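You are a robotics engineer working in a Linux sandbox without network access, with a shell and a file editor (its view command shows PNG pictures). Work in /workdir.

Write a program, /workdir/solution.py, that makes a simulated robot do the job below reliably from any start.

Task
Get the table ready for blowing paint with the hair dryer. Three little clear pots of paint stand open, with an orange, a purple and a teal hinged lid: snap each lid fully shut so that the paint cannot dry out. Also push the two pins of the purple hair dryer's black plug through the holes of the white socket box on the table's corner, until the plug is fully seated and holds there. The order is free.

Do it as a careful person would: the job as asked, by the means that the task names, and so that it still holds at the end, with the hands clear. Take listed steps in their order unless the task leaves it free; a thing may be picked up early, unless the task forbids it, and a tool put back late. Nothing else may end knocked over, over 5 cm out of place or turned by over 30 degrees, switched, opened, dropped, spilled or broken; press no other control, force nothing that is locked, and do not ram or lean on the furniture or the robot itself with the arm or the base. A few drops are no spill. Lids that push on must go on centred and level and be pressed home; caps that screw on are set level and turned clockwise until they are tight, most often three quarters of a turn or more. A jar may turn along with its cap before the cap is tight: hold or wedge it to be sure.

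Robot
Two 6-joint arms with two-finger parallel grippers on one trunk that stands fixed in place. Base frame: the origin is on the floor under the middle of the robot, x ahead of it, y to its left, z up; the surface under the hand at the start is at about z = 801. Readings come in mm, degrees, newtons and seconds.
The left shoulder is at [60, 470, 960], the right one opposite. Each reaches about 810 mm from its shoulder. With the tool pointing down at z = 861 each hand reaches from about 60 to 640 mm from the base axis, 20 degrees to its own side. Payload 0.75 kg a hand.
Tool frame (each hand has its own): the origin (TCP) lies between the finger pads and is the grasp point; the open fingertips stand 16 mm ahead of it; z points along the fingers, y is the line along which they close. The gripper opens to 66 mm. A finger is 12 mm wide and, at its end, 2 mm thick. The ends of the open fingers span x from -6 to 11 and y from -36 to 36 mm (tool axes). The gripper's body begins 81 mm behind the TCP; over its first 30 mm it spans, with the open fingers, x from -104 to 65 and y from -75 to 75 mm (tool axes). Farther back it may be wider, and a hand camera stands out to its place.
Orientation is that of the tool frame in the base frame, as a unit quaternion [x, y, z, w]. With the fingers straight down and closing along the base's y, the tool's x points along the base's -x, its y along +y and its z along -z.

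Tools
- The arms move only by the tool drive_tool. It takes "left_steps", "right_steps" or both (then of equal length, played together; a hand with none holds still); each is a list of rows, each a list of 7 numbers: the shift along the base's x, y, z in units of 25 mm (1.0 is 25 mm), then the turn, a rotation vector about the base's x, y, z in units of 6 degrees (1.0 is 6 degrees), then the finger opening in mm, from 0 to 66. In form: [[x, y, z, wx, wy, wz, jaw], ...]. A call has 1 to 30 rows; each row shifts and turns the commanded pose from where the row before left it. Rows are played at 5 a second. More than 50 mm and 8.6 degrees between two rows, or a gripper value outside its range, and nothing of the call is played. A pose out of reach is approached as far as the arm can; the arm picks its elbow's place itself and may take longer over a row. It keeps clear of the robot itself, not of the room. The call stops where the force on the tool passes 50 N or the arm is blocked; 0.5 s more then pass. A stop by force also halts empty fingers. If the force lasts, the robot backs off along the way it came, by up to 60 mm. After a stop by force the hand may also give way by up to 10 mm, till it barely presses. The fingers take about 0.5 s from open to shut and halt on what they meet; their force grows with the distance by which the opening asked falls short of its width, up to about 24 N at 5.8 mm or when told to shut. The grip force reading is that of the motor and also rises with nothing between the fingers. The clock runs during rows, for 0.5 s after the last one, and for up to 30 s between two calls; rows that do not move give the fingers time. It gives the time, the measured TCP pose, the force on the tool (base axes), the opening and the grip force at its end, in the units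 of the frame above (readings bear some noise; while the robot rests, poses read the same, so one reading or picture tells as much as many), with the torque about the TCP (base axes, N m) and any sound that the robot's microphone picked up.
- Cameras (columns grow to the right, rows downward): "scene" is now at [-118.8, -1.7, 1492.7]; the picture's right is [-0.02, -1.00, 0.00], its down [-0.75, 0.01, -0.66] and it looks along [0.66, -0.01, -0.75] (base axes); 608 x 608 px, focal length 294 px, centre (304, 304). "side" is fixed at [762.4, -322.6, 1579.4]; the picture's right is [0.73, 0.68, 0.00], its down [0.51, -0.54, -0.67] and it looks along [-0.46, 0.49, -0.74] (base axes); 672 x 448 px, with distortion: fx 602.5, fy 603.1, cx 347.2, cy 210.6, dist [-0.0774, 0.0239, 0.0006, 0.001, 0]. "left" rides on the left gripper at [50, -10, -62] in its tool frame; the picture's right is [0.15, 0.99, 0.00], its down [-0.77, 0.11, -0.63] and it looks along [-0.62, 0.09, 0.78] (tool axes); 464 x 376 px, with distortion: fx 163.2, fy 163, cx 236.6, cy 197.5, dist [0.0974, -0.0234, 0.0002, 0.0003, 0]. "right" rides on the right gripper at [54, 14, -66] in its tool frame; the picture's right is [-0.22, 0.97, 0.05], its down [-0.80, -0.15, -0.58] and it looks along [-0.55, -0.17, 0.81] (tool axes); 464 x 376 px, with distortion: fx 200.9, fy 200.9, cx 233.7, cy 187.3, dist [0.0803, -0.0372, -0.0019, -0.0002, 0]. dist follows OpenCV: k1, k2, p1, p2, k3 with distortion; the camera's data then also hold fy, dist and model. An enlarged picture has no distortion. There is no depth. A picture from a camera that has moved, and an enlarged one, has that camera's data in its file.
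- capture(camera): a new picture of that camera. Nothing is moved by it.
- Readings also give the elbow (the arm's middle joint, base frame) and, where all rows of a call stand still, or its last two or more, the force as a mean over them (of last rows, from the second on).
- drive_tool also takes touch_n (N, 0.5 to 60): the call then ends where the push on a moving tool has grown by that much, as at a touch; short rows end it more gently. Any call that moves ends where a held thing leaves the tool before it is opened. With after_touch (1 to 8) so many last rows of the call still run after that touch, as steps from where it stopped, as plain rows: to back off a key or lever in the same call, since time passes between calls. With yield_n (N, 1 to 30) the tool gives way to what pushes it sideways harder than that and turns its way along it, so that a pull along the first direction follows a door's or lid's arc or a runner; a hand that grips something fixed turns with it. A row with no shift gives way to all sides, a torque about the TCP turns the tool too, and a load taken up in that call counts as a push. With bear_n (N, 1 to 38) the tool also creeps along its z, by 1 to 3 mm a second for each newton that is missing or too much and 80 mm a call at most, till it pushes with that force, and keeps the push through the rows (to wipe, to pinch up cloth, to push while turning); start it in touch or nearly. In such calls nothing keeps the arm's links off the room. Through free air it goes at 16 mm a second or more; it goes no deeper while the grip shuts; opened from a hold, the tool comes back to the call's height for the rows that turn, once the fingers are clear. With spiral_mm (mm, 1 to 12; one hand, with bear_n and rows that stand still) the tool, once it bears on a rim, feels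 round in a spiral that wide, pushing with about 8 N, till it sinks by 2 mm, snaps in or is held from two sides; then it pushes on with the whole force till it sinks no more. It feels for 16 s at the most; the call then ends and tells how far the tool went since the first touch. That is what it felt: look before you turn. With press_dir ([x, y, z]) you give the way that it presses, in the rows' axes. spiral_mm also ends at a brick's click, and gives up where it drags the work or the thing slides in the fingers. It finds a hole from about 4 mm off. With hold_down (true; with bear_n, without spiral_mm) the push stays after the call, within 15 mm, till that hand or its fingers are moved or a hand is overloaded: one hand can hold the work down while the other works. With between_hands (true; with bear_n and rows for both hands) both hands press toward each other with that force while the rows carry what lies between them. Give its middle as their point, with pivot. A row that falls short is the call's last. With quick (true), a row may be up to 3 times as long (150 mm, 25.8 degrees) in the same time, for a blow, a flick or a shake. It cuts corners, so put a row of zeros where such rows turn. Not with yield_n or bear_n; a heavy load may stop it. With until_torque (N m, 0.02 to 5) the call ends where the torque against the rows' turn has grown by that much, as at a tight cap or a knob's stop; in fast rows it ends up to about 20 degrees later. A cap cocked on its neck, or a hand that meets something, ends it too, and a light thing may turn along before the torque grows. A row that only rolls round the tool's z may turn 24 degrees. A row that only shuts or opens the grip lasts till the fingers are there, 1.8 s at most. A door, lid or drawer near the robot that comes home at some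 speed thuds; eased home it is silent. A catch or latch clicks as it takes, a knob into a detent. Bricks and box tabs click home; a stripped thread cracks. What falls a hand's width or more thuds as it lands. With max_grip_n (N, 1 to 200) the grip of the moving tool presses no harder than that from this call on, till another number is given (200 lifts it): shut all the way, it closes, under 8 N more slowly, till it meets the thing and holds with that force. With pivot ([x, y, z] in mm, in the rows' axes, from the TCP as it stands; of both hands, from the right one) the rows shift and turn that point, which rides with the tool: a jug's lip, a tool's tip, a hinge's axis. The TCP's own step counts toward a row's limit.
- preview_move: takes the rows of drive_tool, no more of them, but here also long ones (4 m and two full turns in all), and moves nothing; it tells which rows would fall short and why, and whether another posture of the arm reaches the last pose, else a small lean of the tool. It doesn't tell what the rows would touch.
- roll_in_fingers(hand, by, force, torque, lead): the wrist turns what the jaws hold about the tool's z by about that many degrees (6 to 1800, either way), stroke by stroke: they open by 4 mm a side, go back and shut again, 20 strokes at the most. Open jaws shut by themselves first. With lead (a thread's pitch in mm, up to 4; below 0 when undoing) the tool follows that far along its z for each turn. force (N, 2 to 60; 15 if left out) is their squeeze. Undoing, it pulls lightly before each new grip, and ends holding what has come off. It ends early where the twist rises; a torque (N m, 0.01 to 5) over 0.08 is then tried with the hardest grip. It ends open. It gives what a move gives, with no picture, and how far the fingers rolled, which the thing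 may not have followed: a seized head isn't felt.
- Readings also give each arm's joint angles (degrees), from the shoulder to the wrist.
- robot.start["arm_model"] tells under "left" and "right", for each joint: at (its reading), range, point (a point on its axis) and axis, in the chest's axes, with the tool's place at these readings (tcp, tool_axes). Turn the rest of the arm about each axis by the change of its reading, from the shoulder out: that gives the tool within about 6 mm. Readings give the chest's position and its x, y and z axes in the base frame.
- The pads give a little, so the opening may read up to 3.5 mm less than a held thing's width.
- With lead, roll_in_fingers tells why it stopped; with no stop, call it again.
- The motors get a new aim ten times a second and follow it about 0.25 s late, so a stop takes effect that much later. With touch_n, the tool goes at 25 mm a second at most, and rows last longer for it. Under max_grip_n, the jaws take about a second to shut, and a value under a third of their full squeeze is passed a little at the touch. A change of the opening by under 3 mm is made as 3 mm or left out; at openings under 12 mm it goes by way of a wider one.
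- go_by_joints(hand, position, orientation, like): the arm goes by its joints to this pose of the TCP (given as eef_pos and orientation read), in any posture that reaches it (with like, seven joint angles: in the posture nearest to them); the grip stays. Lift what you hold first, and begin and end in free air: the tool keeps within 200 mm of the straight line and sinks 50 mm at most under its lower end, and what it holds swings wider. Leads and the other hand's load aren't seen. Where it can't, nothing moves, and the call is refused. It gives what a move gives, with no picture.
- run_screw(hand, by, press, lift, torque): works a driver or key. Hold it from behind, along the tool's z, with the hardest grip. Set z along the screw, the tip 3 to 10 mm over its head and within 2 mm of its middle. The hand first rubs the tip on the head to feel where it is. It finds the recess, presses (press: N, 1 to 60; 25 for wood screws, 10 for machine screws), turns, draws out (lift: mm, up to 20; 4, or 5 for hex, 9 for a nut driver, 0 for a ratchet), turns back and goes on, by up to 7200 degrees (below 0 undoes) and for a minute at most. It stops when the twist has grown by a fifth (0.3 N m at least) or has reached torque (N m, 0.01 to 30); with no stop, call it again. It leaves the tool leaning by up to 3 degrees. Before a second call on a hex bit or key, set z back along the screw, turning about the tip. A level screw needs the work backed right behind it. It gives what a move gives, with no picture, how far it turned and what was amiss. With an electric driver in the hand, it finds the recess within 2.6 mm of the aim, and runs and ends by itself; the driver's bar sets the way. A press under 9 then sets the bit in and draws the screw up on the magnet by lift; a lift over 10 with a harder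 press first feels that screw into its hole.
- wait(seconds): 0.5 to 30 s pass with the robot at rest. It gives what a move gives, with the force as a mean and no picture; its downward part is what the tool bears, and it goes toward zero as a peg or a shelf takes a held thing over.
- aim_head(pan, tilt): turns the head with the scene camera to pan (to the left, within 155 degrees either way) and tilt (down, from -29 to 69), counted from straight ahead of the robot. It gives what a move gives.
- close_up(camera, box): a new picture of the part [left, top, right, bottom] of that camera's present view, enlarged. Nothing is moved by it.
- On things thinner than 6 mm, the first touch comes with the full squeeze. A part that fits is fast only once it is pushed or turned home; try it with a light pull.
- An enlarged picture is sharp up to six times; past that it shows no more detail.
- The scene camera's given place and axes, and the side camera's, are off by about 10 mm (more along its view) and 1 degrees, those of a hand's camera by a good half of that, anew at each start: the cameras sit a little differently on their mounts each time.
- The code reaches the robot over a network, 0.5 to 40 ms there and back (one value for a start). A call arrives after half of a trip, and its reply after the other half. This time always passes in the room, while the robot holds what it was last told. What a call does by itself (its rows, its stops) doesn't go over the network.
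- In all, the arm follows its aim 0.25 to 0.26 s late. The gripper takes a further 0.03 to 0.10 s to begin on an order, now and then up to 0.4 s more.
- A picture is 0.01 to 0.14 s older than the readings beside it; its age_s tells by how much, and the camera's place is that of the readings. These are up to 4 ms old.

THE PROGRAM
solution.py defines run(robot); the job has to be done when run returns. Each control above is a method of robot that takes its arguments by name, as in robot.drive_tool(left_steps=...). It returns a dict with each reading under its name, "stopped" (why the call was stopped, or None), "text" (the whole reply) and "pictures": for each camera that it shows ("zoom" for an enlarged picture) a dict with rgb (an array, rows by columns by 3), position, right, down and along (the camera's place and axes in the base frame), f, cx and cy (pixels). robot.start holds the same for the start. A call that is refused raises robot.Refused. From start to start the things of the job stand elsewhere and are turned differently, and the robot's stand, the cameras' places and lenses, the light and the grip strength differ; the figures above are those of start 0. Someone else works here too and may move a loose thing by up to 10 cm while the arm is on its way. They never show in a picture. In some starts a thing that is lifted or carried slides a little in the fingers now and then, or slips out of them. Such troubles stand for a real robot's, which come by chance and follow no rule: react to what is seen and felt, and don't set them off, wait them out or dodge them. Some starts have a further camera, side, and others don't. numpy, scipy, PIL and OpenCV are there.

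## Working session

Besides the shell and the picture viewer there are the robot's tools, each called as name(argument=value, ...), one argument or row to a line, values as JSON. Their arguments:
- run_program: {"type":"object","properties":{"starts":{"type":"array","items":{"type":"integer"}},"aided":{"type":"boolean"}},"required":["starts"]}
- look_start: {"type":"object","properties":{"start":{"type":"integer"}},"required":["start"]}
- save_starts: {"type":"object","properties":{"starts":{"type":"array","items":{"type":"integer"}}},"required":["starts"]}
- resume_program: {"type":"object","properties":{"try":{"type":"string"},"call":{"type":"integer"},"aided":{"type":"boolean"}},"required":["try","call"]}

Start 0 reads:
t: 0.0
left_eef_pos: [340.5, 292.0, 1095.4]
left_orientation: [0.0, 1.0, 0.003, -0.004]
left_wrist_force: [1.6, 0.4, 0.5]
left_wrist_torque: [0.0, 0.07, 0.02]
left_opening: 66.0
left_grip_force: 0.1
left_joint angles: [32.4, -4.5, 0.0, 88.4, -0.1, 96.7, 32.4]
left_elbow: [90.2, 451.0, 1264.1]
right_eef_pos: [289.9, 10.5, 1028.5]
right_orientation: [0.0, 1.0, -0.007, -0.004]
right_wrist_force: [-3.8, -5.4, -3.4]
right_wrist_torque: [0.1, -0.07, 0.04]
right_opening: 66.0
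right_grip_force: 0.1
right_joint angles: [64.4, 43.8, 0.0, 28.2, 0.1, 109.0, 64.4]
right_elbow: [167.9, -243.9, 1135.0]
chest position: [0.1, 0.1, 959.9]
chest axes: [[1.0, 0.0002, 0.0], [-0.0002, 1.0, 0.0], [0.0, 0.0, 1.0]]
head pan, tilt: [-1.1, 48.6]
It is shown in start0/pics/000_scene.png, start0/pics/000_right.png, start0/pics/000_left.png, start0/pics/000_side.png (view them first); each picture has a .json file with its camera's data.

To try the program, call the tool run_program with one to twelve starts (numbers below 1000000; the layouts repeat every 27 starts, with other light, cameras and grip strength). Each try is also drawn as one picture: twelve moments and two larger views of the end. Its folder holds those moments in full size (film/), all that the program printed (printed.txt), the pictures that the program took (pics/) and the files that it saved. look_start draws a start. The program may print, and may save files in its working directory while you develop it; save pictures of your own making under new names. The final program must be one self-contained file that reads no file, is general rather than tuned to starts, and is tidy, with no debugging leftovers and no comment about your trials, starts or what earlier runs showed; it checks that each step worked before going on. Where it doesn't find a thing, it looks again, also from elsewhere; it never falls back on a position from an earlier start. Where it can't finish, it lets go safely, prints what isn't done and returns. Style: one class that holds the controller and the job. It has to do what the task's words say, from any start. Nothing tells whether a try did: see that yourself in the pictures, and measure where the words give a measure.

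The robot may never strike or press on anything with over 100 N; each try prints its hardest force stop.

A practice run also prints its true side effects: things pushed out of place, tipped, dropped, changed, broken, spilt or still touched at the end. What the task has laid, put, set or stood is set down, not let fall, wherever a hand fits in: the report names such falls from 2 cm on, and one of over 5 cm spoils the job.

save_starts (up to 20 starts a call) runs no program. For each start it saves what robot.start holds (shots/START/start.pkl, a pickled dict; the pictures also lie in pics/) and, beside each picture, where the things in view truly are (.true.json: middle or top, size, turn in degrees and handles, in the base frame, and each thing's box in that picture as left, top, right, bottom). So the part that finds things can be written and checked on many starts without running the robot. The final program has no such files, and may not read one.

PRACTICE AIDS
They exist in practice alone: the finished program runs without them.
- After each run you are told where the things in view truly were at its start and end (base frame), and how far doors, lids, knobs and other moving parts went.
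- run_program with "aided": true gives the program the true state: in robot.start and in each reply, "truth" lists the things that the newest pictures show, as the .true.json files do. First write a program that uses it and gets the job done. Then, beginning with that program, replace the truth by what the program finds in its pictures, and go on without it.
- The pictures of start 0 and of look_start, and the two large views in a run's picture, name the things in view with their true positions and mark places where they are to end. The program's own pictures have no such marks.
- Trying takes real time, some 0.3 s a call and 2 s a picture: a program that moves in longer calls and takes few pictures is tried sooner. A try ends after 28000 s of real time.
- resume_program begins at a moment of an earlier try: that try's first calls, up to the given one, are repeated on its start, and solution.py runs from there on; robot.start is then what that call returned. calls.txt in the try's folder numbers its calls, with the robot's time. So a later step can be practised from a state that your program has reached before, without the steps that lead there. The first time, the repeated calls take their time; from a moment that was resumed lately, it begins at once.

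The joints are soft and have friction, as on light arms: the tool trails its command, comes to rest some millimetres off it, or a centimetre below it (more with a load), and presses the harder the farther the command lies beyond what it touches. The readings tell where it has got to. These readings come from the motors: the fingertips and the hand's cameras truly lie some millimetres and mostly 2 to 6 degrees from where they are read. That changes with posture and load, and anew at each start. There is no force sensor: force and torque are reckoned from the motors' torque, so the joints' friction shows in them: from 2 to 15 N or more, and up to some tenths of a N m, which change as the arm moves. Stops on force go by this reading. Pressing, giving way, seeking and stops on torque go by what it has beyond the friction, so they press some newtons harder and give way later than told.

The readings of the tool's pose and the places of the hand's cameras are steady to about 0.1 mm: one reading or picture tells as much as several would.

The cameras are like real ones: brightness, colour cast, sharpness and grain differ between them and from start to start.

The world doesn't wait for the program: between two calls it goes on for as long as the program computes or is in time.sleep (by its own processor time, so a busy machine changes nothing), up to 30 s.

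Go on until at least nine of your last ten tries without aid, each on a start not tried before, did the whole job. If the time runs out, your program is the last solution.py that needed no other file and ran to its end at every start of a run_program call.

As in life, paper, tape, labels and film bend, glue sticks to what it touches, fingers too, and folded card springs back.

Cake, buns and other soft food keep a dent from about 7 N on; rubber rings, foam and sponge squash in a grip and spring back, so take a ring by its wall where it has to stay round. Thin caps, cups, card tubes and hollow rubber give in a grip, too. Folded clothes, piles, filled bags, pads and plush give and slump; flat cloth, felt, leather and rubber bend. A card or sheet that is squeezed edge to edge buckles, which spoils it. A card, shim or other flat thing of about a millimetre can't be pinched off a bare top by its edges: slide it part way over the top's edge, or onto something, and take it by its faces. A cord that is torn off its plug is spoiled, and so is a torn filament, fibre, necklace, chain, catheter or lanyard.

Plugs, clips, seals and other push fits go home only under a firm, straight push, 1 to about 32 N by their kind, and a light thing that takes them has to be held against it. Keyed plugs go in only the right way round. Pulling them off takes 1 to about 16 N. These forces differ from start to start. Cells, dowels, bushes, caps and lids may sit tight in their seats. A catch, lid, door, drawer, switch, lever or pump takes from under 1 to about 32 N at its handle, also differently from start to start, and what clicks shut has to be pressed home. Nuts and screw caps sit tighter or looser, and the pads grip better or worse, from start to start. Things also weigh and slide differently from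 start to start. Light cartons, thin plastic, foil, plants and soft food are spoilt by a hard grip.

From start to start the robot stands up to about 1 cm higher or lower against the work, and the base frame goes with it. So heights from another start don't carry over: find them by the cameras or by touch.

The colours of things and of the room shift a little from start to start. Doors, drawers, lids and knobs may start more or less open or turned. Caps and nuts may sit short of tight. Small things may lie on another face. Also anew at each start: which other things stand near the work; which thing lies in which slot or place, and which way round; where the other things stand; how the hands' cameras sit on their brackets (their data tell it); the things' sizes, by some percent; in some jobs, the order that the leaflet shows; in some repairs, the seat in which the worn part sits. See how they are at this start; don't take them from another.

```bash
cd /workdir; ls -laR . | head -50; cat start0/pics/*.json; nproc; free -g; python3 -c "import cv2, scipy, numpy; print(cv2.__version__, scipy.__version__, numpy.__version__)"; pip list 2>/dev/null
```

```text
.:
total 16
drwxr-xr-x  4 agent agent 4096 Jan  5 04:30 .
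drwxr-xr-x 22 root  root  4096 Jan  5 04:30 ..
drwxr-xr-x  2 agent agent 4096 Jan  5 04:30 pics
drwxr-xr-x  3 agent agent 4096 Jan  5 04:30 start0

./pics:
total 8
drwxr-xr-x 2 agent agent 4096 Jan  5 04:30 .
drwxr-xr-x 4 agent agent 4096 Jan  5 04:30 ..

./start0:
total 12
drwxr-xr-x 3 agent agent 4096 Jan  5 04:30 .
drwxr-xr-x 4 agent agent 4096 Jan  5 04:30 ..
drwxr-xr-x 2 agent agent 4096 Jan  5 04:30 pics

./start0/pics:
total 1580
drwxr-xr-x 2 agent agent   4096 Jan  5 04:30 .
drwxr-xr-x 3 agent agent   4096 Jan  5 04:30 ..
-rw-r--r-- 1 agent agent    274 Jan  1  1970 000_left.json
-rw-r--r-- 1 agent agent 280757 Jan  1  1970 000_left.png
-rw-r--r-- 1 agent agent    275 Jan  1  1970 000_right.json
-rw-r--r-- 1 agent agent 228948 Jan  1  1970 000_right.png
-rw-r--r-- 1 agent agent    197 Jan  1  1970 000_scene.json
-rw-r--r-- 1 agent agent 612294 Jan  1  1970 000_scene.png
-rw-r--r-- 1 agent agent    273 Jan  1  1970 000_side.json
-rw-r--r-- 1 agent agent 465548 Jan  1  1970 000_side.png
{"position": [290.6, 281.2, 1158.6], "right": [-0.1478, 0.9889, 0.0102], "down": [0.7768, 0.1097, 0.6201], "along": [0.6122, 0.0996, -0.7844], "f": 163.2, "cx": 236.6, "cy": 197.5, "fy": 163.0, "dist": [0.0974, -0.0234, 0.0002, 0.0003, 0], "model": "radial", "age_s": 0.036}{"position": [236.6, 25.6, 1095.1], "right": [0.2213, 0.9729, -0.0671], "down": [0.806, -0.1437, 0.5743], "along": [0.5491, -0.1812, -0.8159], "f": 200.9, "cx": 233.7, "cy": 187.3, "fy": 200.9, "dist": [0.0803, -0.0372, -0.0019, -0.0002, 0], "model": "radial", "age_s": 0.04}{"position": [-118.8, -1.7, 1492.7], "right": [-0.0189, -0.9998, 0.0], "down": [-0.7505, 0.0142, -0.6607], "along": [0.6606, -0.0125, -0.7507], "f": 293.7, "cx": 304.0, "cy": 304.0, "age_s": 0.046}{"position": [762.4, -322.6, 1579.4], "right":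 [0.7306, 0.6828, 0.0], "down": [0.5069, -0.5424, -0.6699], "along": [-0.4574, 0.4895, -0.7424], "f": 602.5, "cx": 347.2, "cy": 210.6, "fy": 603.1, "dist": [-0.0774, 0.0239, 0.0006, 0.001, 0], "model": "radial", "age_s": 0.107}2
               total        used        free      shared  buff/cache   available
Mem:               3           0           3           0           0           3
Swap:              0           0           0
4.12.0 1.16.1 2.3.5
```

View /workdir/start0/pics/000_scene.png

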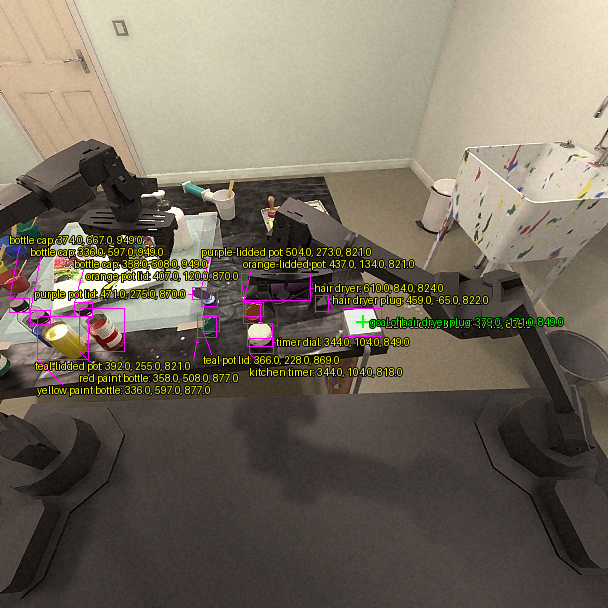

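View /workdir/start0/pics/000_right.png

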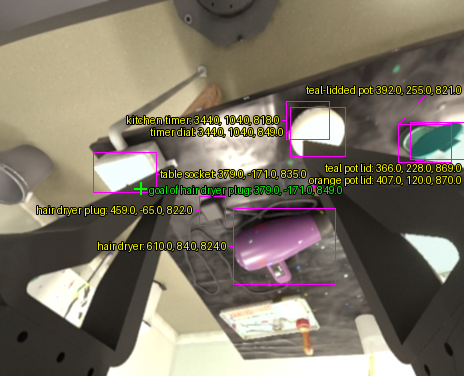

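View /workdir/start0/pics/000_left.png

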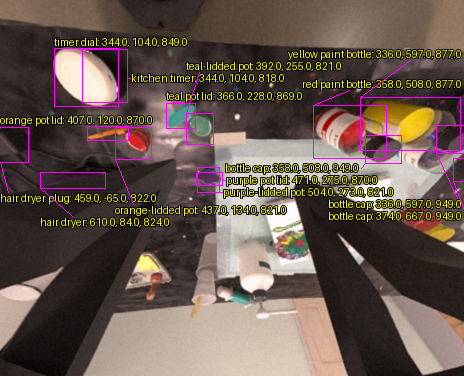

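View /workdir/start0/pics/000_side.png

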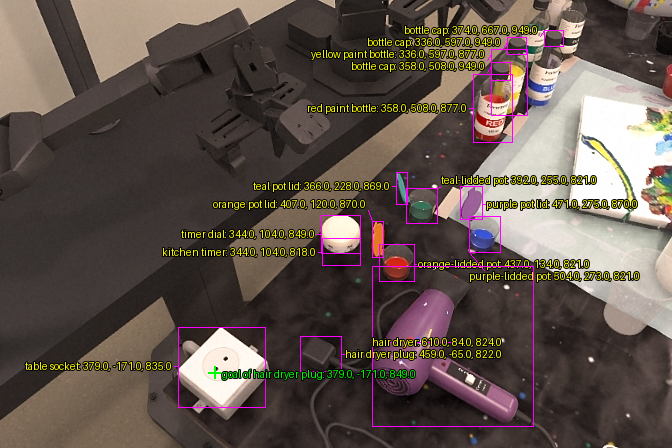

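save_starts(
  starts=[0,1,2,3,4,5,6,7,8,9,10,11,12,13,14,15,16,17,18,19],
)

```text
shots/0: start.pkl, pics/000_scene.true.json, pics/000_right.true.json, pics/000_left.true.json, pics/000_side.true.json
shots/1: start.pkl, pics/000_scene.true.json, pics/000_right.true.json, pics/000_left.true.json, pics/000_side.true.json
shots/2: start.pkl, pics/000_scene.true.json, pics/000_right.true.json, pics/000_left.true.json, pics/000_side.true.json
shots/3: start.pkl, pics/000_scene.true.json, pics/000_right.true.json, pics/000_left.true.json, pics/000_side.true.json
shots/4: start.pkl, pics/000_scene.true.json, pics/000_right.true.json, pics/000_left.true.json, pics/000_side.true.json
shots/5: start.pkl, pics/000_scene.true.json, pics/000_right.true.json, pics/000_left.true.json, pics/000_side.true.json
shots/6: start.pkl, pics/000_scene.true.json, pics/000_right.true.json, pics/000_left.true.json, pics/000_side.true.json
shots/7: start.pkl, pics/000_scene.true.json, pics/000_right.true.json, pics/000_left.true.json, pics/000_side.true.json
shots/8: start.pkl, pics/000_scene.true.json, pics/000_right.true.json, pics/000_left.true.json, pics/000_side.true.json
shots/9: start.pkl, pics/000_scene.true.json, pics/000_right.true.json, pics/000_left.true.json, pics/000_side.true.json
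shots/10: start.pkl, pics/000_scene.true.json, pics/000_right.true.json, pics/000_left.true.json, pics/000_side.true.json
shots/11: start.pkl, pics/000_scene.true.json, pics/000_right.true.json, pics/000_left.true.json, pics/000_side.true.json
shots/12: start.pkl, pics/000_scene.true.json, pics/000_right.true.json, pics/000_left.true.json, pics/000_side.true.json
shots/13: start.pkl, pics/000_scene.true.json, pics/000_right.true.json, pics/000_left.true.json, pics/000_side.true.json
shots/14: start.pkl, pics/000_scene.true.json, pics/000_right.true.json, pics/000_left.true.json, pics/000_side.true.json
shots/15: start.pkl, pics/000_scene.true.json, pics/000_right.true.json, pics/000_left.true.json, pics/000_side.true.json
shots/16: start.pkl, pics/000_scene.true.json, pics/000_right.true.json, pics/000_left.true.json, pics/000_side.true.json
shots/17: start.pkl, pics/000_scene.true.json, pics/000_right.true.json, pics/000_left.true.json, pics/000_side.true.json
shots/18: start.pkl, pics/000_scene.true.json, pics/000_right.true.json, pics/000_left.true.json, pics/000_side.true.json
start 19: the simulator could not run this start; take another
```

```bash
cd /workdir; ls shots shots/0 shots/0/pics; cat shots/0/pics/000_scene.true.json; echo; python3 -c "
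import pickle
s=pickle.load(open('shots/0/start.pkl','rb'))
for k,v in s.items():
    if k=='pictures':
        for c,p in v.items(): print(c,{a:(b if a!='rgb' else b.shape) for a,b in p.items()})
    else: print(k,':',v)
"
```

```text
shots:
0
1
10
11
12
13
14
15
16
17
18
2
3
4
5
6
7
8
9

shots/0:
pics
start.pkl

shots/0/pics:
000_left.json
000_left.png
000_left.true.json
000_right.json
000_right.png
000_right.true.json
000_scene.json
000_scene.png
000_scene.true.json
000_side.json
000_side.png
000_side.true.json
{"time_s": 0.0, "things": [{"name": "orange pot lid", "centre": [407.0, 120.0, 870.0], "handles": [[402.0, 118.0, 899.0]], "moves": "turns", "axis": [0.42, -0.91, 0.0], "pivot": [412.0, 122.0, 842.0], "now": 100.0, "shut_open": [0.0, 130.0], "box": [245, 302, 263, 316]}, {"name": "purple pot lid", "centre": [471.0, 275.0, 870.0], "handles": [[466.0, 275.0, 899.0]], "moves": "turns", "axis": [-0.07, -1.0, 0.0], "pivot": [477.0, 275.0, 842.0], "now": 100.0, "shut_open": [0.0, 130.0], "box": [192, 287, 211, 299]}, {"name": "teal pot lid", "centre": [366.0, 228.0, 869.0], "handles": [[359.0, 222.0, 897.0]], "moves": "turns", "axis": [0.71, -0.7, 0.0], "pivot": [373.0, 235.0, 842.0], "now": 108.6, "shut_open": [0.0, 130.0], "box": [203, 316, 219, 331]}, {"name": "hair dryer plug", "centre": [459.0, -65.0, 822.0], "size": [36.0, 40.0, 43.0], "yaw": 103.0, "tilt": 2, "foot_top_z": [800.0, 844.0], "box": [315, 295, 328, 311]}, {"name": "table socket", "centre": [379.0, -171.0, 835.0], "size": [84.0, 84.0, 22.0], "yaw": 96.0, "tilt": 0, "foot_top_z": [824.0, 846.0], "box": [343, 308, 381, 336]}, {"name": "timer dial", "centre": [344.0, 104.0, 849.0], "moves": "turns", "axis": [0.0, 0.0, -1.0], "pivot": [344.0, 104.0, 840.0], "now": 0.0, "shut_open": [0.0, 355.0], "box":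 [247, 323, 272, 346]}, {"name": "kitchen timer", "centre": [344.0, 104.0, 818.0], "size": [62.0, 62.0, 34.0], "yaw": 132.0, "tilt": 0, "foot_top_z": [801.0, 835.0], "box": [249, 338, 273, 353]}, {"name": "bottle cap", "centre": [358.0, 508.0, 949.0], "size": [31.0, 31.0, 16.0], "yaw": 51.0, "tilt": 0, "foot_top_z": [941.0, 957.0], "box": [74, 302, 92, 316]}, {"name": "teal-lidded pot", "centre": [392.0, 255.0, 821.0], "size": [48.0, 47.0, 40.0], "yaw": 135.0, "tilt": 0, "foot_top_z": [801.0, 841.0], "box": [197, 315, 216, 337]}, {"name": "orange-lidded pot", "centre": [437.0, 134.0, 821.0], "size": [48.0, 47.0, 40.0], "yaw": 115.0, "tilt": 0, "foot_top_z": [801.0, 841.0], "box": [243, 302, 260, 323]}, {"name": "red paint bottle", "centre": [358.0, 508.0, 877.0], "size": [54.0, 54.0, 153.0], "yaw": 51.0, "tilt": 0, "foot_top_z": [801.0, 954.0], "box": [79, 308, 124, 351]}, {"name": "purple-lidded pot", "centre": [504.0, 273.0, 821.0], "size": [48.0, 47.0, 40.0], "yaw": 86.0, "tilt": 0, "foot_top_z": [801.0, 841.0], "box": [201, 287, 217, 306]}, {"name": "bottle cap", "centre": [336.0, 597.0, 949.0], "size": [31.0, 31.0, 16.0], "yaw": 128.0, "tilt": 0, "foot_top_z": [941.0, 957.0], "box": [30, 310, 50, 324]}, {"name": "hair dryer", "centre": [610.0, 84.0, 824.0], "size": [213.0, 220.0, 76.0], "yaw": 104.0, "tilt": 11, "foot_top_z": [758.0, 891.0], "box": [241, 273, 310, 300]}, {"name": "yellow paint bottle", "centre": [336.0, 597.0, 877.0], "size": [54.0, 54.0, 153.0], "yaw": 128.0, "tilt": 0, "foot_top_z": [801.0, 954.0], "box": [37, 316, 88, 359]}, {"name": "bottle cap", "centre": [374.0, 667.0, 949.0], "size": [31.0, 31.0, 16.0], "yaw": 74.0, "tilt": 0, "foot_top_z": [941.0, 957.0], "box": [9, 298, 29, 312]}]}
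stopped : None
text : t: 0.0
left_eef_pos: [340.5, 292.0, 1095.4]
left_orientation: [0.0, 1.0, 0.003, -0.004]
left_wrist_force: [1.6, 0.4, 0.5]
left_wrist_torque: [0.0, 0.07, 0.02]
left_opening: 66.0
left_grip_force: 0.1
left_joint angles: [32.4, -4.5, 0.0, 88.4, -0.1, 96.7, 32.4]
left_elbow: [90.2, 451.0, 1264.1]
right_eef_pos: [289.9, 10.5, 1028.5]
right_orientation: [0.0, 1.0, -0.007, -0.004]
right_wrist_force: [-3.8, -5.4, -3.4]
right_wrist_torque: [0.1, -0.07, 0.04]
right_opening: 66.0
right_grip_force: 0.1
right_joint angles: [64.4, 43.8, 0.0, 28.2, 0.1, 109.0, 64.4]
right_elbow: [167.9, -243.9, 1135.0]
chest position: [0.1, 0.1, 959.9]
chest axes: [[1.0, 0.0002, 0.0], [-0.0002, 1.0, 0.0], [0.0, 0.0, 1.0]]
head pan, tilt: [-1.1, 48.6]
t : 0.0
left_eef_pos : [340.5, 292.0, 1095.4]
left_orientation : [0.0, 1.0, 0.003, -0.004]
left_wrist_force : [1.6, 0.4, 0.5]
left_wrist_torque : [0.0, 0.07, 0.02]
left_opening : 66.0
left_grip_force : 0.1
left_joint angles : [32.4, -4.5, 0.0, 88.4, -0.1, 96.7, 32.4]
left_elbow : [90.2, 451.0, 1264.1]
right_eef_pos : [289.9, 10.5, 1028.5]
right_orientation : [0.0, 1.0, -0.007, -0.004]
right_wrist_force : [-3.8, -5.4, -3.4]
right_wrist_torque : [0.1, -0.07, 0.04]
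right_opening : 66.0
right_grip_force : 0.1
right_joint angles : [64.4, 43.8, 0.0, 28.2, 0.1, 109.0, 64.4]
right_elbow : [167.9, -243.9, 1135.0]
chest position : [0.1, 0.1, 959.9]
chest axes : [[1.0, 0.0002, 0.0], [-0.0002, 1.0, 0.0], [0.0, 0.0, 1.0]]
head pan, tilt : [-1.1, 48.6]
scene {'position': array([-118.8,   -1.7, 1492.7]), 'right': array([-0.0189, -0.9998,  0.    ]), 'down': array([-0.7505,  0.0142, -0.6607]), 'along': array([ 0.6606, -0.0125, -0.7507]), 'f': 293.7, 'cx': 304.0, 'cy': 304.0, 'age_s': 0.046, 'rgb': (608, 608, 3)}
right {'position': array([ 236.6,   25.6, 1095.1]), 'right': array([ 0.2213,  0.9729, -0.0671]), 'down': array([ 0.806 , -0.1437,  0.5743]), 'along': array([ 0.5491, -0.1812, -0.8159]), 'f': 200.9, 'cx': 233.7, 'cy': 187.3, 'fy': 200.9, 'dist': array([ 0.0803, -0.0372, -0.0019, -0.0002,  0.    ]), 'model': 'radial', 'age_s': 0.04, 'rgb': (376, 464, 3)}
left {'position': array([ 290.6,  281.2, 1158.6]), 'right': array([-0.1478,  0.9889,  0.0102]), 'down': array([0.7768, 0.1097, 0.6201]), 'along': array([ 0.6122,  0.0996, -0.7844]), 'f': 163.2, 'cx': 236.6, 'cy': 197.5, 'fy': 163.0, 'dist': array([ 0.0974, -0.0234,  0.0002,  0.0003,  0.    ]), 'model': 'radial', 'age_s': 0.036, 'rgb': (376, 464, 3)}
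side {'position': array([ 762.4, -322.6, 1579.4]), 'right': array([0.7306, 0.6828, 0.    ]), 'down': array([ 0.5069, -0.5424, -0.6699]), 'along': array([-0.4574,  0.4895, -0.7424]), 'f': 602.5, 'cx': 347.2, 'cy': 210.6, 'fy': 603.1, 'dist': array([-0.0774,  0.0239,  0.0006,  0.001 ,  0.    ]), 'model': 'radial', 'age_s': 0.107, 'rgb': (448, 672, 3)}
arm_model : {'left': {'at': [32.42, -4.45, 0.0, 88.42, -0.08, 96.67, 32.36], 'range': [[-175.0, 175.0], [-104.0, 70.0], [0.0, 0.0], [2.0, 178.0], [-175.0, 175.0], [-105.0, 126.0], [-175.0, 175.0]], 'point': [[60.0, 470.0, -48.1], [60.0, 470.0, 0.0], [60.0, 470.0, 0.0], [90.5, 450.7, 303.7], [258.4, 344.0, 324.7], [342.3, 290.7, 335.2], [341.4, 291.5, 230.5]], 'axis': [[0.0, 0.0, -1.0], [0.5361, 0.8441, 0.0], [0.0, 0.0, 0.0], [0.5361, 0.8441, 0.0], [-0.8395, 0.5332, -0.105], [0.536, 0.8442, 0.0014], [0.0087, -0.0072, 0.9999]], 'slides': [False, False, False, False, False, False, False], 'tcp': [340.6, 292.1, 135.5], 'tool_axes': [[-1.0, 0.0002, 0.008], [0.0002, 1.0, 0.0072], [-0.0079, 0.0072, -0.9999]]}, 'right': {'at': [64.41, 43.78, 0.0, 28.19, 0.08, 108.96, 64.36], 'range': [[-175.0, 175.0], [-104.0, 70.0], [0.0, 0.0], [2.0, 178.0], [-175.0, 175.0], [-105.0, 126.0], [-175.0, 175.0]], 'point': [[60.0, -470.0, -48.0], [60.0, -470.0, 0.0], [60.0, -470.0, 0.0], [168.2, -244.0, 175.4], [250.4, -72.5, 237.3], [291.5, 13.3, 268.3], [290.6, 11.8, 163.5]], 'axis': [[0.0, 0.0, 1.0], [-0.9019, 0.432, 0.0], [0.0, 0.0, 0.0], [-0.9019, 0.432, 0.0], [0.4108, 0.8576, 0.3095], [-0.9021, 0.4316, 0.0013], [-0.0082, -0.0141, -0.9999]], 'slides': [False, False, False, False, False, False, False], 'tcp': [289.9, 10.4, 68.5], 'tool_axes': [[-1.0, -0.0005, 0.0074], [-0.0006, 0.9999, -0.0141], [-0.0074, -0.0141, -0.9999]]}}
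```

save_starts(
  starts=[20,21,22,23,24,25,26,46],
)

```text
shots/20: start.pkl, pics/000_scene.true.json, pics/000_right.true.json, pics/000_left.true.json, pics/000_side.true.json
shots/21: start.pkl, pics/000_scene.true.json, pics/000_right.true.json, pics/000_left.true.json, pics/000_side.true.json
shots/22: start.pkl, pics/000_scene.true.json, pics/000_right.true.json, pics/000_left.true.json, pics/000_side.true.json
shots/23: start.pkl, pics/000_scene.true.json, pics/000_right.true.json, pics/000_left.true.json, pics/000_side.true.json
shots/24: start.pkl, pics/000_scene.true.json, pics/000_right.true.json, pics/000_left.true.json, pics/000_side.true.json
shots/25: start.pkl, pics/000_scene.true.json, pics/000_right.true.json, pics/000_left.true.json, pics/000_side.true.json
shots/26: start.pkl, pics/000_scene.true.json, pics/000_right.true.json, pics/000_left.true.json, pics/000_side.true.json
start 46: the simulator could not run this start; take another
```

```bash
cd /workdir; cat > summ.py <<'E'
import json,glob,os,pickle,sys
for s in sorted(int(x) for x in os.listdir('shots')):
    T={}
    for f in glob.glob(f'shots/{s}/pics/*.true.json'):
        for t in json.load(open(f))['things']: T[t['name']+str(t['centre'] if 'cap' in t['name'] else '')]=t
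    st=pickle.load(open(f'shots/{s}/start.pkl','rb'))
    print('==',s,list(st['pictures']),st['left_eef_pos'],st['right_eef_pos'],st['head pan, tilt'], [ (round(p['f']),p['rgb'].shape[:2]) for p in st['pictures'].values()])
    for n,t in T.items():
        if 'lid' in n and 'pot lid' in n: print('   ',n,t['pivot'],t['axis'],t['now'])
        elif 'cap' in n or 'dial' in n: pass
        else: print('   ',n,t['centre'],t.get('size'),t.get('yaw'),t.get('tilt'),t.get('foot_top_z'))
E
python3 summ.py | head -150
```

```text
== 0 ['scene', 'right', 'left', 'side'] [340.5, 292.0, 1095.4] [289.9, 10.5, 1028.5] [-1.1, 48.6] [(294, (608, 608)), (201, (376, 464)), (163, (376, 464)), (602, (448, 672))]
    orange pot lid [412.0, 122.0, 842.0] [0.42, -0.91, 0.0] 100.0
    purple pot lid [477.0, 275.0, 842.0] [-0.07, -1.0, 0.0] 100.0
    teal pot lid [373.0, 235.0, 842.0] [0.71, -0.7, 0.0] 108.6
    hair dryer plug [459.0, -65.0, 822.0] [36.0, 40.0, 43.0] 103.0 2 [800.0, 844.0]
    table socket [379.0, -171.0, 835.0] [84.0, 84.0, 22.0] 96.0 0 [824.0, 846.0]
    kitchen timer [344.0, 104.0, 818.0] [62.0, 62.0, 34.0] 132.0 0 [801.0, 835.0]
    teal-lidded pot [392.0, 255.0, 821.0] [48.0, 47.0, 40.0] 135.0 0 [801.0, 841.0]
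    orange-lidded pot [437.0, 134.0, 821.0] [48.0, 47.0, 40.0] 115.0 0 [801.0, 841.0]
    red paint bottle [358.0, 508.0, 877.0] [54.0, 54.0, 153.0] 51.0 0 [801.0, 954.0]
    purple-lidded pot [504.0, 273.0, 821.0] [48.0, 47.0, 40.0] 86.0 0 [801.0, 841.0]
    hair dryer [610.0, 84.0, 824.0] [213.0, 220.0, 76.0] 104.0 11 [758.0, 891.0]
    yellow paint bottle [336.0, 597.0, 877.0] [54.0, 54.0, 153.0] 128.0 0 [801.0, 954.0]
== 1 ['scene', 'right', 'left', 'side'] [333.8, 252.9, 1116.0] [339.5, -102.0, 1028.3] [-4.5, 39.3] [(230, (608, 608)), (184, (376, 464)), (193, (376, 464)), (545, (448, 672))]
    orange pot lid [467.0, 102.0, 841.0] [0.0, -1.0, 0.0] 100.0
    purple pot lid [620.0, 179.0, 841.0] [-0.82, -0.57, 0.0] 90.0
    teal pot lid [440.0, 235.0, 841.0] [-0.27, -0.96, 0.0] 89.9
    hair dryer plug [446.0, -298.0, 822.0] [36.0, 40.0, 43.0] 130.0 1 [800.0, 843.0]
    table socket [372.0, -262.0, 834.0] [84.0, 84.0, 22.0] 87.0 0 [823.0, 845.0]
    kitchen timer [420.0, 66.0, 817.0] [62.0, 62.0, 34.0] 92.0 0 [800.0, 835.0]
    red paint bottle [437.0, 358.0, 877.0] [54.0, 54.0, 153.0] 75.0 0 [800.0, 953.0]
    hair dryer [641.0, -46.0, 824.0] [213.0, 220.0, 76.0] 95.0 11 [757.0, 891.0]
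    teal-lidded pot [466.0, 228.0, 820.0] [48.0, 47.0, 40.0] 74.0 0 [800.0, 840.0]
    orange-lidded pot [494.0, 102.0, 820.0] [48.0, 47.0, 40.0] 90.0 0 [800.0, 840.0]
    yellow paint bottle [425.0, 510.0, 877.0] [54.0, 54.0, 153.0] 82.0 0 [800.0, 953.0]
    hair dryer switch [663.0, -98.0, 849.0] None None None None
    hair dryer cord [612.0, -234.0, 805.0] None None None None
== 2 ['scene', 'right', 'left', 'side'] [294.5, 197.2, 1111.8] [340.2, -97.4, 1034.3] [-2.2, 49.1] [(246, (608, 608)), (185, (376, 464)), (170, (376, 464)), (497, (448, 672))]
    orange pot lid [477.0, 17.0, 846.0] [0.61, -0.8, 0.0] 91.6
    purple pot lid [609.0, 236.0, 846.0] [-0.76, -0.65, 0.0] 100.0
    teal pot lid [459.0, 167.0, 846.0] [-0.89, -0.47, 0.0] 91.8
    hair dryer plug [388.0, -146.0, 827.0] [36.0, 40.0, 43.0] -148.0 7 [803.0, 851.0]
    table socket [380.0, -230.0, 839.0] [84.0, 84.0, 22.0] 87.0 0 [828.0, 850.0]
    kitchen timer [405.0, 44.0, 823.0] [62.0, 62.0, 34.0] 156.0 0 [805.0, 840.0]
    orange-lidded pot [499.0, 34.0, 826.0] [48.0, 47.0, 40.0] 127.0 0 [805.0, 846.0]
    hair dryer [647.0, -13.0, 829.0] [213.0, 220.0, 76.0] 95.0 11 [762.0, 896.0]
    teal-lidded pot [472.0, 143.0, 826.0] [48.0, 47.0, 40.0] 28.0 0 [805.0, 846.0]
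    hair dryer cord [603.0, -163.0, 811.0] None None None None
    hair dryer switch [670.0, -65.0, 854.0] None None None None
    red paint bottle [462.0, 456.0, 882.0] [54.0, 54.0, 153.0] 126.0 0 [805.0, 958.0]
    yellow paint bottle [400.0, 509.0, 882.0] [54.0, 54.0, 153.0] 122.0 0 [805.0, 958.0]
== 3 ['scene', 'right', 'left', 'side'] [403.4, 372.1, 1102.9] [289.7, 8.6, 1026.7] [7.5, 44.2] [(250, (608, 608)), (165, (376, 464)), (165, (376, 464)), (570, (448, 672))]
    orange pot lid [417.0, 165.0, 840.0] [0.8, -0.6, 0.0] 103.9
    purple pot lid [555.0, 306.0, 840.0] [0.85, -0.52, 0.0] 96.1
    teal pot lid [426.0, 250.0, 840.0] [0.47, -0.88, 0.0] 100.0
    hair dryer plug [564.0, -90.0, 820.0] [36.0, 40.0, 43.0] -84.0 0 [799.0, 842.0]
    table socket [394.0, -156.0, 833.0] [84.0, 84.0, 22.0] 96.0 0 [822.0, 844.0]
    kitchen timer [400.0, 105.0, 816.0] [62.0, 62.0, 34.0] 120.0 0 [799.0, 833.0]
    red paint bottle [308.0, 499.0, 875.0] [54.0, 54.0, 153.0] 144.0 0 [799.0, 952.0]
    orange-lidded pot [433.0, 187.0, 819.0] [48.0, 47.0, 40.0] 143.0 0 [799.0, 839.0]
    teal-lidded pot [450.0, 263.0, 819.0] [48.0, 47.0, 40.0] 118.0 0 [799.0, 839.0]
    purple-lidded pot [570.0, 329.0, 819.0] [48.0, 47.0, 40.0] 148.0 0 [799.0, 839.0]
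    hair dryer [623.0, 102.0, 823.0] [213.0, 220.0, 76.0] 104.0 11 [756.0, 889.0]
    yellow paint bottle [309.0, 634.0, 875.0] [54.0, 54.0, 153.0] 111.0 0 [799.0, 952.0]
== 4 ['scene', 'right', 'left', 'side'] [333.5, 253.6, 1095.7] [290.0, -3.1, 1022.3] [11.3, 50.8] [(300, (608, 608)), (182, (376, 464)), (153, (376, 464)), (535, (448, 672))]
    orange pot lid [417.0, 147.0, 836.0] [-0.74, -0.68, 0.0] 93.9
    purple pot lid [482.0, 198.0, 836.0] [0.9, -0.45, 0.0] 103.5
    teal pot lid [328.0, 303.0, 836.0] [-0.72, -0.7, 0.0] 100.0
    hair dryer plug [540.0, -211.0, 816.0] [36.0, 40.0, 43.0] -76.0 8 [792.0, 840.0]
    table socket [385.0, -192.0, 829.0] [84.0, 84.0, 22.0] 97.0 0 [818.0, 840.0]
    kitchen timer [360.0, 76.0, 812.0] [62.0, 62.0, 34.0] 141.0 0 [795.0, 829.0]
    pouring medium pump [541.0, 413.0, 994.0] None None None None
    orange-lidded pot [436.0, 127.0, 815.0] [48.0, 47.0, 40.0] 43.0 0 [795.0, 835.0]
    teal-lidded pot [346.0, 284.0, 815.0] [48.0, 47.0, 40.0] 44.0 0 [795.0, 835.0]
    purple-lidded pot [494.0, 222.0, 815.0] [48.0, 47.0, 40.0] 154.0 0 [795.0, 835.0]
    red paint bottle [293.0, 489.0, 871.0] [54.0, 54.0, 153.0] 97.0 0 [795.0, 948.0]
    hair dryer [613.0, 67.0, 818.0] [213.0, 220.0, 76.0] 105.0 11 [752.0, 885.0]
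    pouring medium bottle [553.0, 429.0, 882.0] [100.0, 100.0, 170.0] -36.0 0 [797.0, 967.0]
== 5 ['scene', 'right', 'left', 'side'] [294.6, 198.0, 1119.4] [345.7, -76.0, 1024.0] [-11.7, 50.6] [(254, (608, 608)), (154, (376, 464)), (169, (376, 464)), (579, (448, 672))]
    orange pot lid [446.0, 124.0, 836.0] [-0.11, -0.99, 0.0] 89.9
    purple pot lid [583.0, 165.0, 836.0] [0.09, -1.0, 0.0] 107.4
    teal pot lid [399.0, 224.0, 836.0] [-0.85, -0.52, 0.0] 96.4
    hair dryer plug [484.0, -182.0, 817.0] [36.0, 40.0, 43.0] -135.0 3 [794.0, 839.0]
    table socket [380.0, -270.0, 829.0] [84.0, 84.0, 22.0] 91.0 0 [818.0, 840.0]
    kitchen timer [381.0, 82.0, 812.0] [62.0, 62.0, 34.0] 149.0 0 [795.0, 830.0]
    hair dryer [632.0, -34.0, 819.0] [213.0, 220.0, 76.0] 99.0 11 [752.0, 886.0]
    orange-lidded pot [473.0, 121.0, 815.0] [48.0, 47.0, 40.0] 84.0 0 [795.0, 835.0]
    red paint bottle [375.0, 380.0, 872.0] [54.0, 54.0, 153.0] 128.0 0 [795.0, 948.0]
    teal-lidded pot [413.0, 201.0, 815.0] [48.0, 47.0, 40.0] 32.0 0 [795.0, 835.0]
    hair dryer cord [587.0, -159.0, 800.0] None None None None
    hair dryer switch [658.0, -85.0, 844.0] None None None None
== 6 ['scene', 'right', 'left', 'side'] [331.5, 255.8, 1115.8] [289.6, -1.2, 1032.1] [9.6, 59.6] [(250, (608, 608)), (173, (376, 464)), (174, (376, 464)), (579, (448, 672))]
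    orange pot lid [417.0, 128.0, 845.0] [0.05, -1.0, 0.0] 100.0
    purple pot lid [496.0, 235.0, 845.0] [0.17, -0.99, 0.0] 94.2
    teal pot lid [353.0, 293.0, 845.0] [-0.67, -0.74, 0.0] 100.0
    hair dryer plug [425.0, -89.0, 826.0] [36.0, 40.0, 43.0] -49.0 5 [803.0, 849.0]
    table socket [353.0, -169.0, 838.0] [84.0, 84.0, 22.0] 93.0 0 [827.0, 849.0]
    kitchen timer [356.0, 165.0, 822.0] [62.0, 62.0, 34.0] 68.0 0 [804.0, 839.0]
    orange-lidded pot [444.0, 129.0, 824.0] [48.0, 47.0, 40.0] 93.0 0 [804.0, 845.0]
    teal-lidded pot [373.0, 274.0, 824.0] [48.0, 47.0, 40.0] 48.0 0 [804.0, 845.0]
    red paint bottle [341.0, 437.0, 881.0] [54.0, 54.0, 153.0] 128.0 0 [804.0, 957.0]
    hair dryer [598.0, 73.0, 828.0] [213.0, 220.0, 76.0] 101.0 11 [761.0, 895.0]
    purple-lidded pot [522.0, 240.0, 824.0] [48.0, 47.0, 40.0] 100.0 0 [804.0, 845.0]
    hair dryer cord [557.0, -111.0, 809.0] None None None None
    hair dryer switch [626.0, 24.0, 853.0] None None None None
== 7 ['scene', 'right', 'left', 'side'] [358.1, 217.1, 1061.5] [351.0, -45.3, 1036.4] [-11.1, 58.5] [(286, (608, 608)), (193, (376, 464)), (167, (376, 464)), (568, (448, 672))]
    orange pot lid [481.0, 129.0, 849.0] [-0.7, -0.72, 0.0] 100.0
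    purple pot lid [587.0, 166.0, 849.0] [0.37, -0.93, 0.0] 108.6
    teal pot lid [455.0, 195.0, 849.0] [0.49, -0.87, 0.0] 100.0
    hair dryer plug [455.0, -187.0, 829.0] [36.0, 40.0, 43.0] -123.0 4 [807.0, 852.0]
    table socket [350.0, -244.0, 842.0] [84.0, 84.0, 22.0] 89.0 0 [831.0, 853.0]
    kitchen timer [357.0, 24.0, 825.0] [62.0, 62.0, 34.0] 58.0 0 [808.0, 842.0]
    teal-lidded pot [479.0, 208.0, 828.0] [48.0, 47.0, 40.0] 120.0 0 [808.0, 848.0]
    red paint bottle [422.0, 398.0, 884.0] [54.0, 54.0, 153.0] 139.0 0 [808.0, 961.0]
    hair dryer [609.0, -17.0, 831.0] [213.0, 220.0, 76.0] 97.0 11 [765.0, 898.0]
    orange-lidded pot [500.0, 110.0, 828.0] [48.0, 47.0, 40.0] 46.0 0 [808.0, 848.0]
    hair dryer cord [544.0, -178.0, 812.0] None None None None
    hair dryer switch [633.0, -68.0, 856.0] None None None None
    purple-lidded pot [612.0, 176.0, 828.0] [48.0, 47.0, 40.0] 112.0 0 [808.0, 848.0]
== 8 ['scene', 'right', 'left', 'side'] [344.8, 237.4, 1046.5] [331.9, -122.3, 1019.4] [-7.1, 55.9] [(230, (608, 608)), (184, (376, 464)), (179, (376, 464)), (577, (448, 672))]
    orange pot lid [432.0, 83.0, 832.0] [-0.19, -0.98, 0.0] 104.7
    purple pot lid [622.0, 147.0, 832.0] [0.64, -0.77, 0.0] 93.0
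    teal pot lid [428.0, 173.0, 832.0] [0.3, -0.95, 0.0] 108.7
    hair dryer plug [457.0, -142.0, 812.0] [36.0, 40.0, 43.0] 135.0 1 [790.0, 834.0]
    table socket [387.0, -284.0, 825.0] [84.0, 84.0, 22.0] 88.0 0 [814.0, 836.0]
    red paint bottle [419.0, 337.0, 867.0] [54.0, 54.0, 153.0] 30.0 0 [791.0, 944.0]
    kitchen timer [416.0, 0.0, 808.0] [62.0, 62.0, 34.0] 75.0 0 [791.0, 825.0]
    teal-lidded pot [454.0, 181.0, 811.0] [48.0, 47.0, 40.0] 108.0 0 [791.0, 831.0]
    yellow paint bottle [414.0, 420.0, 867.0] [54.0, 54.0, 153.0] 128.0 0 [791.0, 944.0]
    pouring medium pump [597.0, 393.0, 990.0] None None None None
    orange-lidded pot [459.0, 78.0, 811.0] [48.0, 47.0, 40.0] 79.0 0 [791.0, 831.0]
    hair dryer [651.0, -62.0, 814.0] [213.0, 220.0, 76.0] 96.0 11 [748.0, 881.0]
== 9 ['scene', 'right', 'left', 'side'] [311.9, 168.1, 1064.5] [341.6, -92.6, 1037.3] [-8.4, 44.0] [(232, (608, 608)), (193, (376, 464)), (166, (376, 464)), (492, (448, 672))]
    orange pot lid [496.0, 56.0, 850.0] [0.62, -0.79, 0.0] 91.0
    purple pot lid [602.0, 133.0, 850.0] [-0.27, -0.96, 0.0] 100.0
    teal pot lid [381.0, 163.0, 850.0] [-0.64, -0.77, 0.0] 106.1
    hair dryer plug [400.0, -177.0, 830.0] [36.0, 40.0, 43.0] 49.0 5 [807.0, 853.0]
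    table socket [349.0, -297.0, 843.0] [84.0, 84.0, 22.0] 87.0 0 [832.0, 854.0]
    teal-lidded pot [402.0, 146.0, 829.0] [48.0, 47.0, 40.0] 50.0 0 [809.0, 849.0]
    kitchen timer [390.0, 47.0, 826.0] [62.0, 62.0, 34.0] 135.0 0 [809.0, 843.0]
    red paint bottle [424.0, 354.0, 885.0] [54.0, 54.0, 153.0] 62.0 0 [809.0, 962.0]
    hair dryer [618.0, -82.0, 832.0] [213.0, 220.0, 76.0] 95.0 11 [765.0, 899.0]
    yellow paint bottle [375.0, 419.0, 885.0] [54.0, 54.0, 153.0] 153.0 0 [809.0, 962.0]
    orange-lidded pot [517.0, 72.0, 829.0] [48.0, 47.0, 40.0] 128.0 0 [809.0, 849.0]
    hair dryer switch [640.0, -134.0, 857.0] None None None None
    hair dryer cord [588.0, -241.0, 815.0] None None None None
== 10 ['scene', 'right', 'left', 'side'] [303.5, 338.4, 1055.0] [289.5, 16.4, 1026.8] [8.2, 44.9] [(295, (608, 608)), (178, (376, 464)), (195, (376, 464)), (474, (448, 672))]
    orange pot lid [417.0, 255.0, 841.0] [-0.74, -0.67, 0.0] 92.3
    purple pot lid [508.0, 325.0, 841.0] [0.17, -0.99, 0.0] 107.6
    teal pot lid [338.0, 320.0, 841.0] [-0.6, -0.8, 0.0] 105.5
    hair dryer plug [310.0, 31.0, 821.0] [36.0, 40.0, 43.0] 74.0 2 [799.0, 843.0]
    table socket [371.0, -153.0, 834.0] [84.0, 84.0, 22.0] 96.0 0 [823.0, 845.0]
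    teal-lidded pot [360.0, 304.0, 820.0] [48.0, 47.0, 40.0] 53.0 0 [800.0, 840.0]
    kitchen timer [366.0, 169.0, 817.0] [62.0, 62.0, 34.0] 86.0 0 [800.0, 834.0]
    red paint bottle [346.0, 547.0, 876.0] [54.0, 54.0, 153.0] 53.0 0 [800.0, 953.0]
    orange-lidded pot [435.0, 235.0, 820.0] [48.0, 47.0, 40.0] 42.0 0 [800.0, 840.0]
    hair dryer [600.0, 105.0, 823.0] [213.0, 220.0, 76.0] 104.0 11 [756.0, 890.0]
    purple-lidded pot [534.0, 329.0, 820.0] [48.0, 47.0, 40.0] 100.0 0 [800.0, 840.0]
    yellow paint bottle [273.0, 628.0, 876.0] [54.0, 54.0, 153.0] 128.0 0 [800.0, 953.0]
== 11 ['scene', 'right', 'left', 'side'] [326.8, 262.0, 1079.0] [278.7, -80.9, 1059.5] [8.0, 40.9] [(235, (608, 608)), (194, (376, 464)), (162, (376, 464)), (498, (448, 672))]Traceback (most recent call last):
  File "/workdir/summ.py", line 9, in <module>
    if 'lid' in n and 'pot lid' in n: print('   ',n,t['pivot'],t['axis'],t['now'])
                                      ~~~~~^^^^^^^^^^^^^^^^^^^^^^^^^^^^^^^^^^^^^^^
BrokenPipeError: [Errno 32] Broken pipe
```

```bash
cd /workdir; cat > summ.py <<'E'
import json,glob,os,pickle,sys,numpy as np
def truth(s):
    T={}
    for f in glob.glob(f'/workdir/shots/{s}/pics/*.true.json'):
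        for t in json.load(open(f))['things']: T[t['name']]=t
    return T
if __name__=='__main__':
  for s in sorted(int(x) for x in os.listdir('shots')):
    T=truth(s)
    st=pickle.load(open(f'shots/{s}/start.pkl','rb'))
    o=f"{s:3d} {'S' if 'side' in st['pictures'] else '-'} "
    for c in ['orange','teal','purple']:
        t=T.get(c+' pot lid')
        if t:
            a=t['axis']; o+=f"{c[0]}({t['pivot'][0]:.0f},{t['pivot'][1]:.0f} d{np.degrees(np.arctan2(a[0],-a[1])):.0f} a{t['now']:.0f}) "
    for n in ['hair dryer plug','table socket','kitchen timer','hair dryer','red paint bottle']:
        t=T.get(n)
        if t:o+=f"{n.split()[-1][:4]}({t['centre'][0]:.0f},{t['centre'][1]:.0f},{t['centre'][2]:.0f} y{t['yaw']:.0f} t{t['tilt']}) "
    print(o)
E
python3 summ.py
python3 -c "
import cv2,numpy as np
ims=[cv2.imread(f'/workdir/shots/{s}/pics/000_side.png') for s in [1,2,3,4,5,6]]
cv2.imwrite('/workdir/pics/m.png',np.vstack([np.hstack(ims[i:i+2]) for i in (0,2,4)]))
"
```

```text
  0 S o(412,122 d25 a100) t(373,235 d45 a109) p(477,275 d-4 a100) plug(459,-65,822 y103 t2) sock(379,-171,835 y96 t0) time(344,104,818 y132 t0) drye(610,84,824 y104 t11) bott(358,508,877 y51 t0) 
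  1 S o(467,102 d0 a100) t(440,235 d-16 a90) p(620,179 d-55 a90) plug(446,-298,822 y130 t1) sock(372,-262,834 y87 t0) time(420,66,817 y92 t0) drye(641,-46,824 y95 t11) bott(437,358,877 y75 t0) 
  2 S o(477,17 d37 a92) t(459,167 d-62 a92) p(609,236 d-49 a100) plug(388,-146,827 y-148 t7) sock(380,-230,839 y87 t0) time(405,44,823 y156 t0) drye(647,-13,829 y95 t11) bott(462,456,882 y126 t0) 
  3 S o(417,165 d53 a104) t(426,250 d28 a100) p(555,306 d59 a96) plug(564,-90,820 y-84 t0) sock(394,-156,833 y96 t0) time(400,105,816 y120 t0) drye(623,102,823 y104 t11) bott(308,499,875 y144 t0) 
  4 S o(417,147 d-47 a94) t(328,303 d-46 a100) p(482,198 d63 a104) plug(540,-211,816 y-76 t8) sock(385,-192,829 y97 t0) time(360,76,812 y141 t0) drye(613,67,818 y105 t11) bott(293,489,871 y97 t0) 
  5 S o(446,124 d-6 a90) t(399,224 d-59 a96) p(583,165 d5 a107) plug(484,-182,817 y-135 t3) sock(380,-270,829 y91 t0) time(381,82,812 y149 t0) drye(632,-34,819 y99 t11) bott(375,380,872 y128 t0) 
  6 S o(417,128 d3 a100) t(353,293 d-42 a100) p(496,235 d10 a94) plug(425,-89,826 y-49 t5) sock(353,-169,838 y93 t0) time(356,165,822 y68 t0) drye(598,73,828 y101 t11) bott(341,437,881 y128 t0) 
  7 S o(481,129 d-44 a100) t(455,195 d29 a100) p(587,166 d22 a109) plug(455,-187,829 y-123 t4) sock(350,-244,842 y89 t0) time(357,24,825 y58 t0) drye(609,-17,831 y97 t11) bott(422,398,884 y139 t0) 
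  8 S o(432,83 d-11 a105) t(428,173 d18 a109) p(622,147 d40 a93) plug(457,-142,812 y135 t1) sock(387,-284,825 y88 t0) time(416,0,808 y75 t0) drye(651,-62,814 y96 t11) bott(419,337,867 y30 t0) 
  9 S o(496,56 d38 a91) t(381,163 d-40 a106) p(602,133 d-16 a100) plug(400,-177,830 y49 t5) sock(349,-297,843 y87 t0) time(390,47,826 y135 t0) drye(618,-82,832 y95 t11) bott(424,354,885 y62 t0) 
 10 S o(417,255 d-48 a92) t(338,320 d-37 a106) p(508,325 d10 a108) plug(310,31,821 y74 t2) sock(371,-153,834 y96 t0) time(366,169,817 y86 t0) drye(600,105,823 y104 t11) bott(346,547,876 y53 t0) 
 11 S o(519,121 d29 a100) t(499,205 d7 a100) p(590,142 d39 a100) plug(338,-59,814 y139 t1) sock(366,-220,827 y87 t0) time(403,92,810 y136 t0) drye(634,-5,816 y95 t11) bott(450,414,869 y55 t0) 
 12 S o(477,131 d-12 a109) t(370,248 d-58 a100) p(514,213 d-13 a91) plug(487,-230,825 y145 t2) sock(361,-222,838 y88 t0) time(396,74,821 y88 t0) bott(444,438,880 y77 t0) 
 13 S o(474,122 d16 a94) t(402,173 d13 a100) p(545,157 d37 a105) plug(379,-123,816 y71 t2) sock(382,-236,828 y92 t0) time(406,72,812 y97 t0) bott(407,392,871 y73 t0) 
 14 S o(427,103 d-10 a100) t(427,242 d2 a90) p(499,180 d-3 a104) plug(364,-86,830 y17 t7) sock(368,-221,842 y92 t0) time(371,54,825 y44 t0) drye(615,19,832 y100 t11) bott(344,394,885 y67 t0) 
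 15 S o(454,5 d54 a92) t(438,215 d48 a100) p(618,196 d19 a91) plug(528,-250,818 y-163 t1) sock(379,-251,830 y89 t0) time(403,83,814 y93 t0) drye(638,-24,820 y97 t11) bott(371,405,873 y99 t0) 
 16 S o(487,139 d-18 a94) t(485,260 d-49 a103) p(602,202 d-26 a108) plug(458,-73,827 y-42 t0) sock(382,-256,839 y88 t0) time(435,79,823 y111 t0) drye(647,-35,829 y96 t11) bott(397,395,882 y68 t0) 
 17 S o(488,165 d55 a100) t(382,293 d32 a110) p(535,300 d-21 a100) plug(570,-134,829 y-53 t3) sock(386,-193,842 y95 t0) time(411,76,825 y128 t0) drye(621,60,831 y103 t11) bott(389,475,884 y63 t0) 
 18 S o(420,173 d41 a97) t(327,253 d-35 a100) p(559,279 d-31 a105) plug(456,-114,830 y152 t2) sock(370,-178,843 y95 t0) time(376,84,826 y142 t0) drye(603,76,832 y103 t11) bott(347,467,885 y54 t0) 
 20 S o(441,130 d3 a106) t(449,229 d-14 a93) p(553,233 d25 a100) plug(439,-16,826 y-140 t1) sock(378,-210,838 y93 t0) time(353,146,822 y128 t0) drye(620,35,828 y101 t11) bott(377,470,881 y105 t0) 
 21 S o(450,209 d12 a91) t(391,342 d-24 a104) p(486,313 d-23 a105) plug(339,-35,818 y165 t3) sock(374,-174,831 y95 t0) time(406,142,814 y154 t0) bott(350,475,873 y68 t0) 
 22 S o(460,102 d-6 a108) t(412,211 d41 a100) p(533,192 d6 a107) plug(495,-178,813 y-103 t0) sock(348,-260,826 y88 t0) time(380,95,809 y98 t0) drye(612,-38,815 y96 t11) bott(386,372,868 y102 t0) 
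 23 S o(441,112 d-31 a96) t(423,300 d-50 a103) p(564,213 d30 a100) plug(454,-172,823 y124 t2) sock(385,-220,836 y93 t0) time(373,120,819 y127 t0) drye(630,22,826 y101 t11) bott(384,445,878 y41 t0) 
 24 S o(446,123 d6 a108) t(458,209 d-2 a93) p(561,185 d-32 a108) plug(338,-143,831 y-171 t1) sock(348,-228,843 y87 t0) time(389,105,826 y79 t0) drye(617,-11,833 y95 t11) bott(422,438,886 y130 t0) 
 25 S o(496,156 d22 a105) t(436,232 d-32 a110) p(580,243 d9 a110) plug(530,-252,826 y173 t1) sock(371,-205,839 y87 t0) time(390,122,822 y81 t0) drye(640,10,828 y95 t11) bott(450,462,881 y139 t0) 
 26 S o(480,97 d-45 a91) t(414,245 d-53 a100) p(505,202 d-44 a96) plug(430,-167,830 y-19 t0) sock(323,-264,843 y85 t0) time(362,87,826 y115 t0) drye(599,-58,832 y93 t11) bott(402,364,885 y61 t0) 
```

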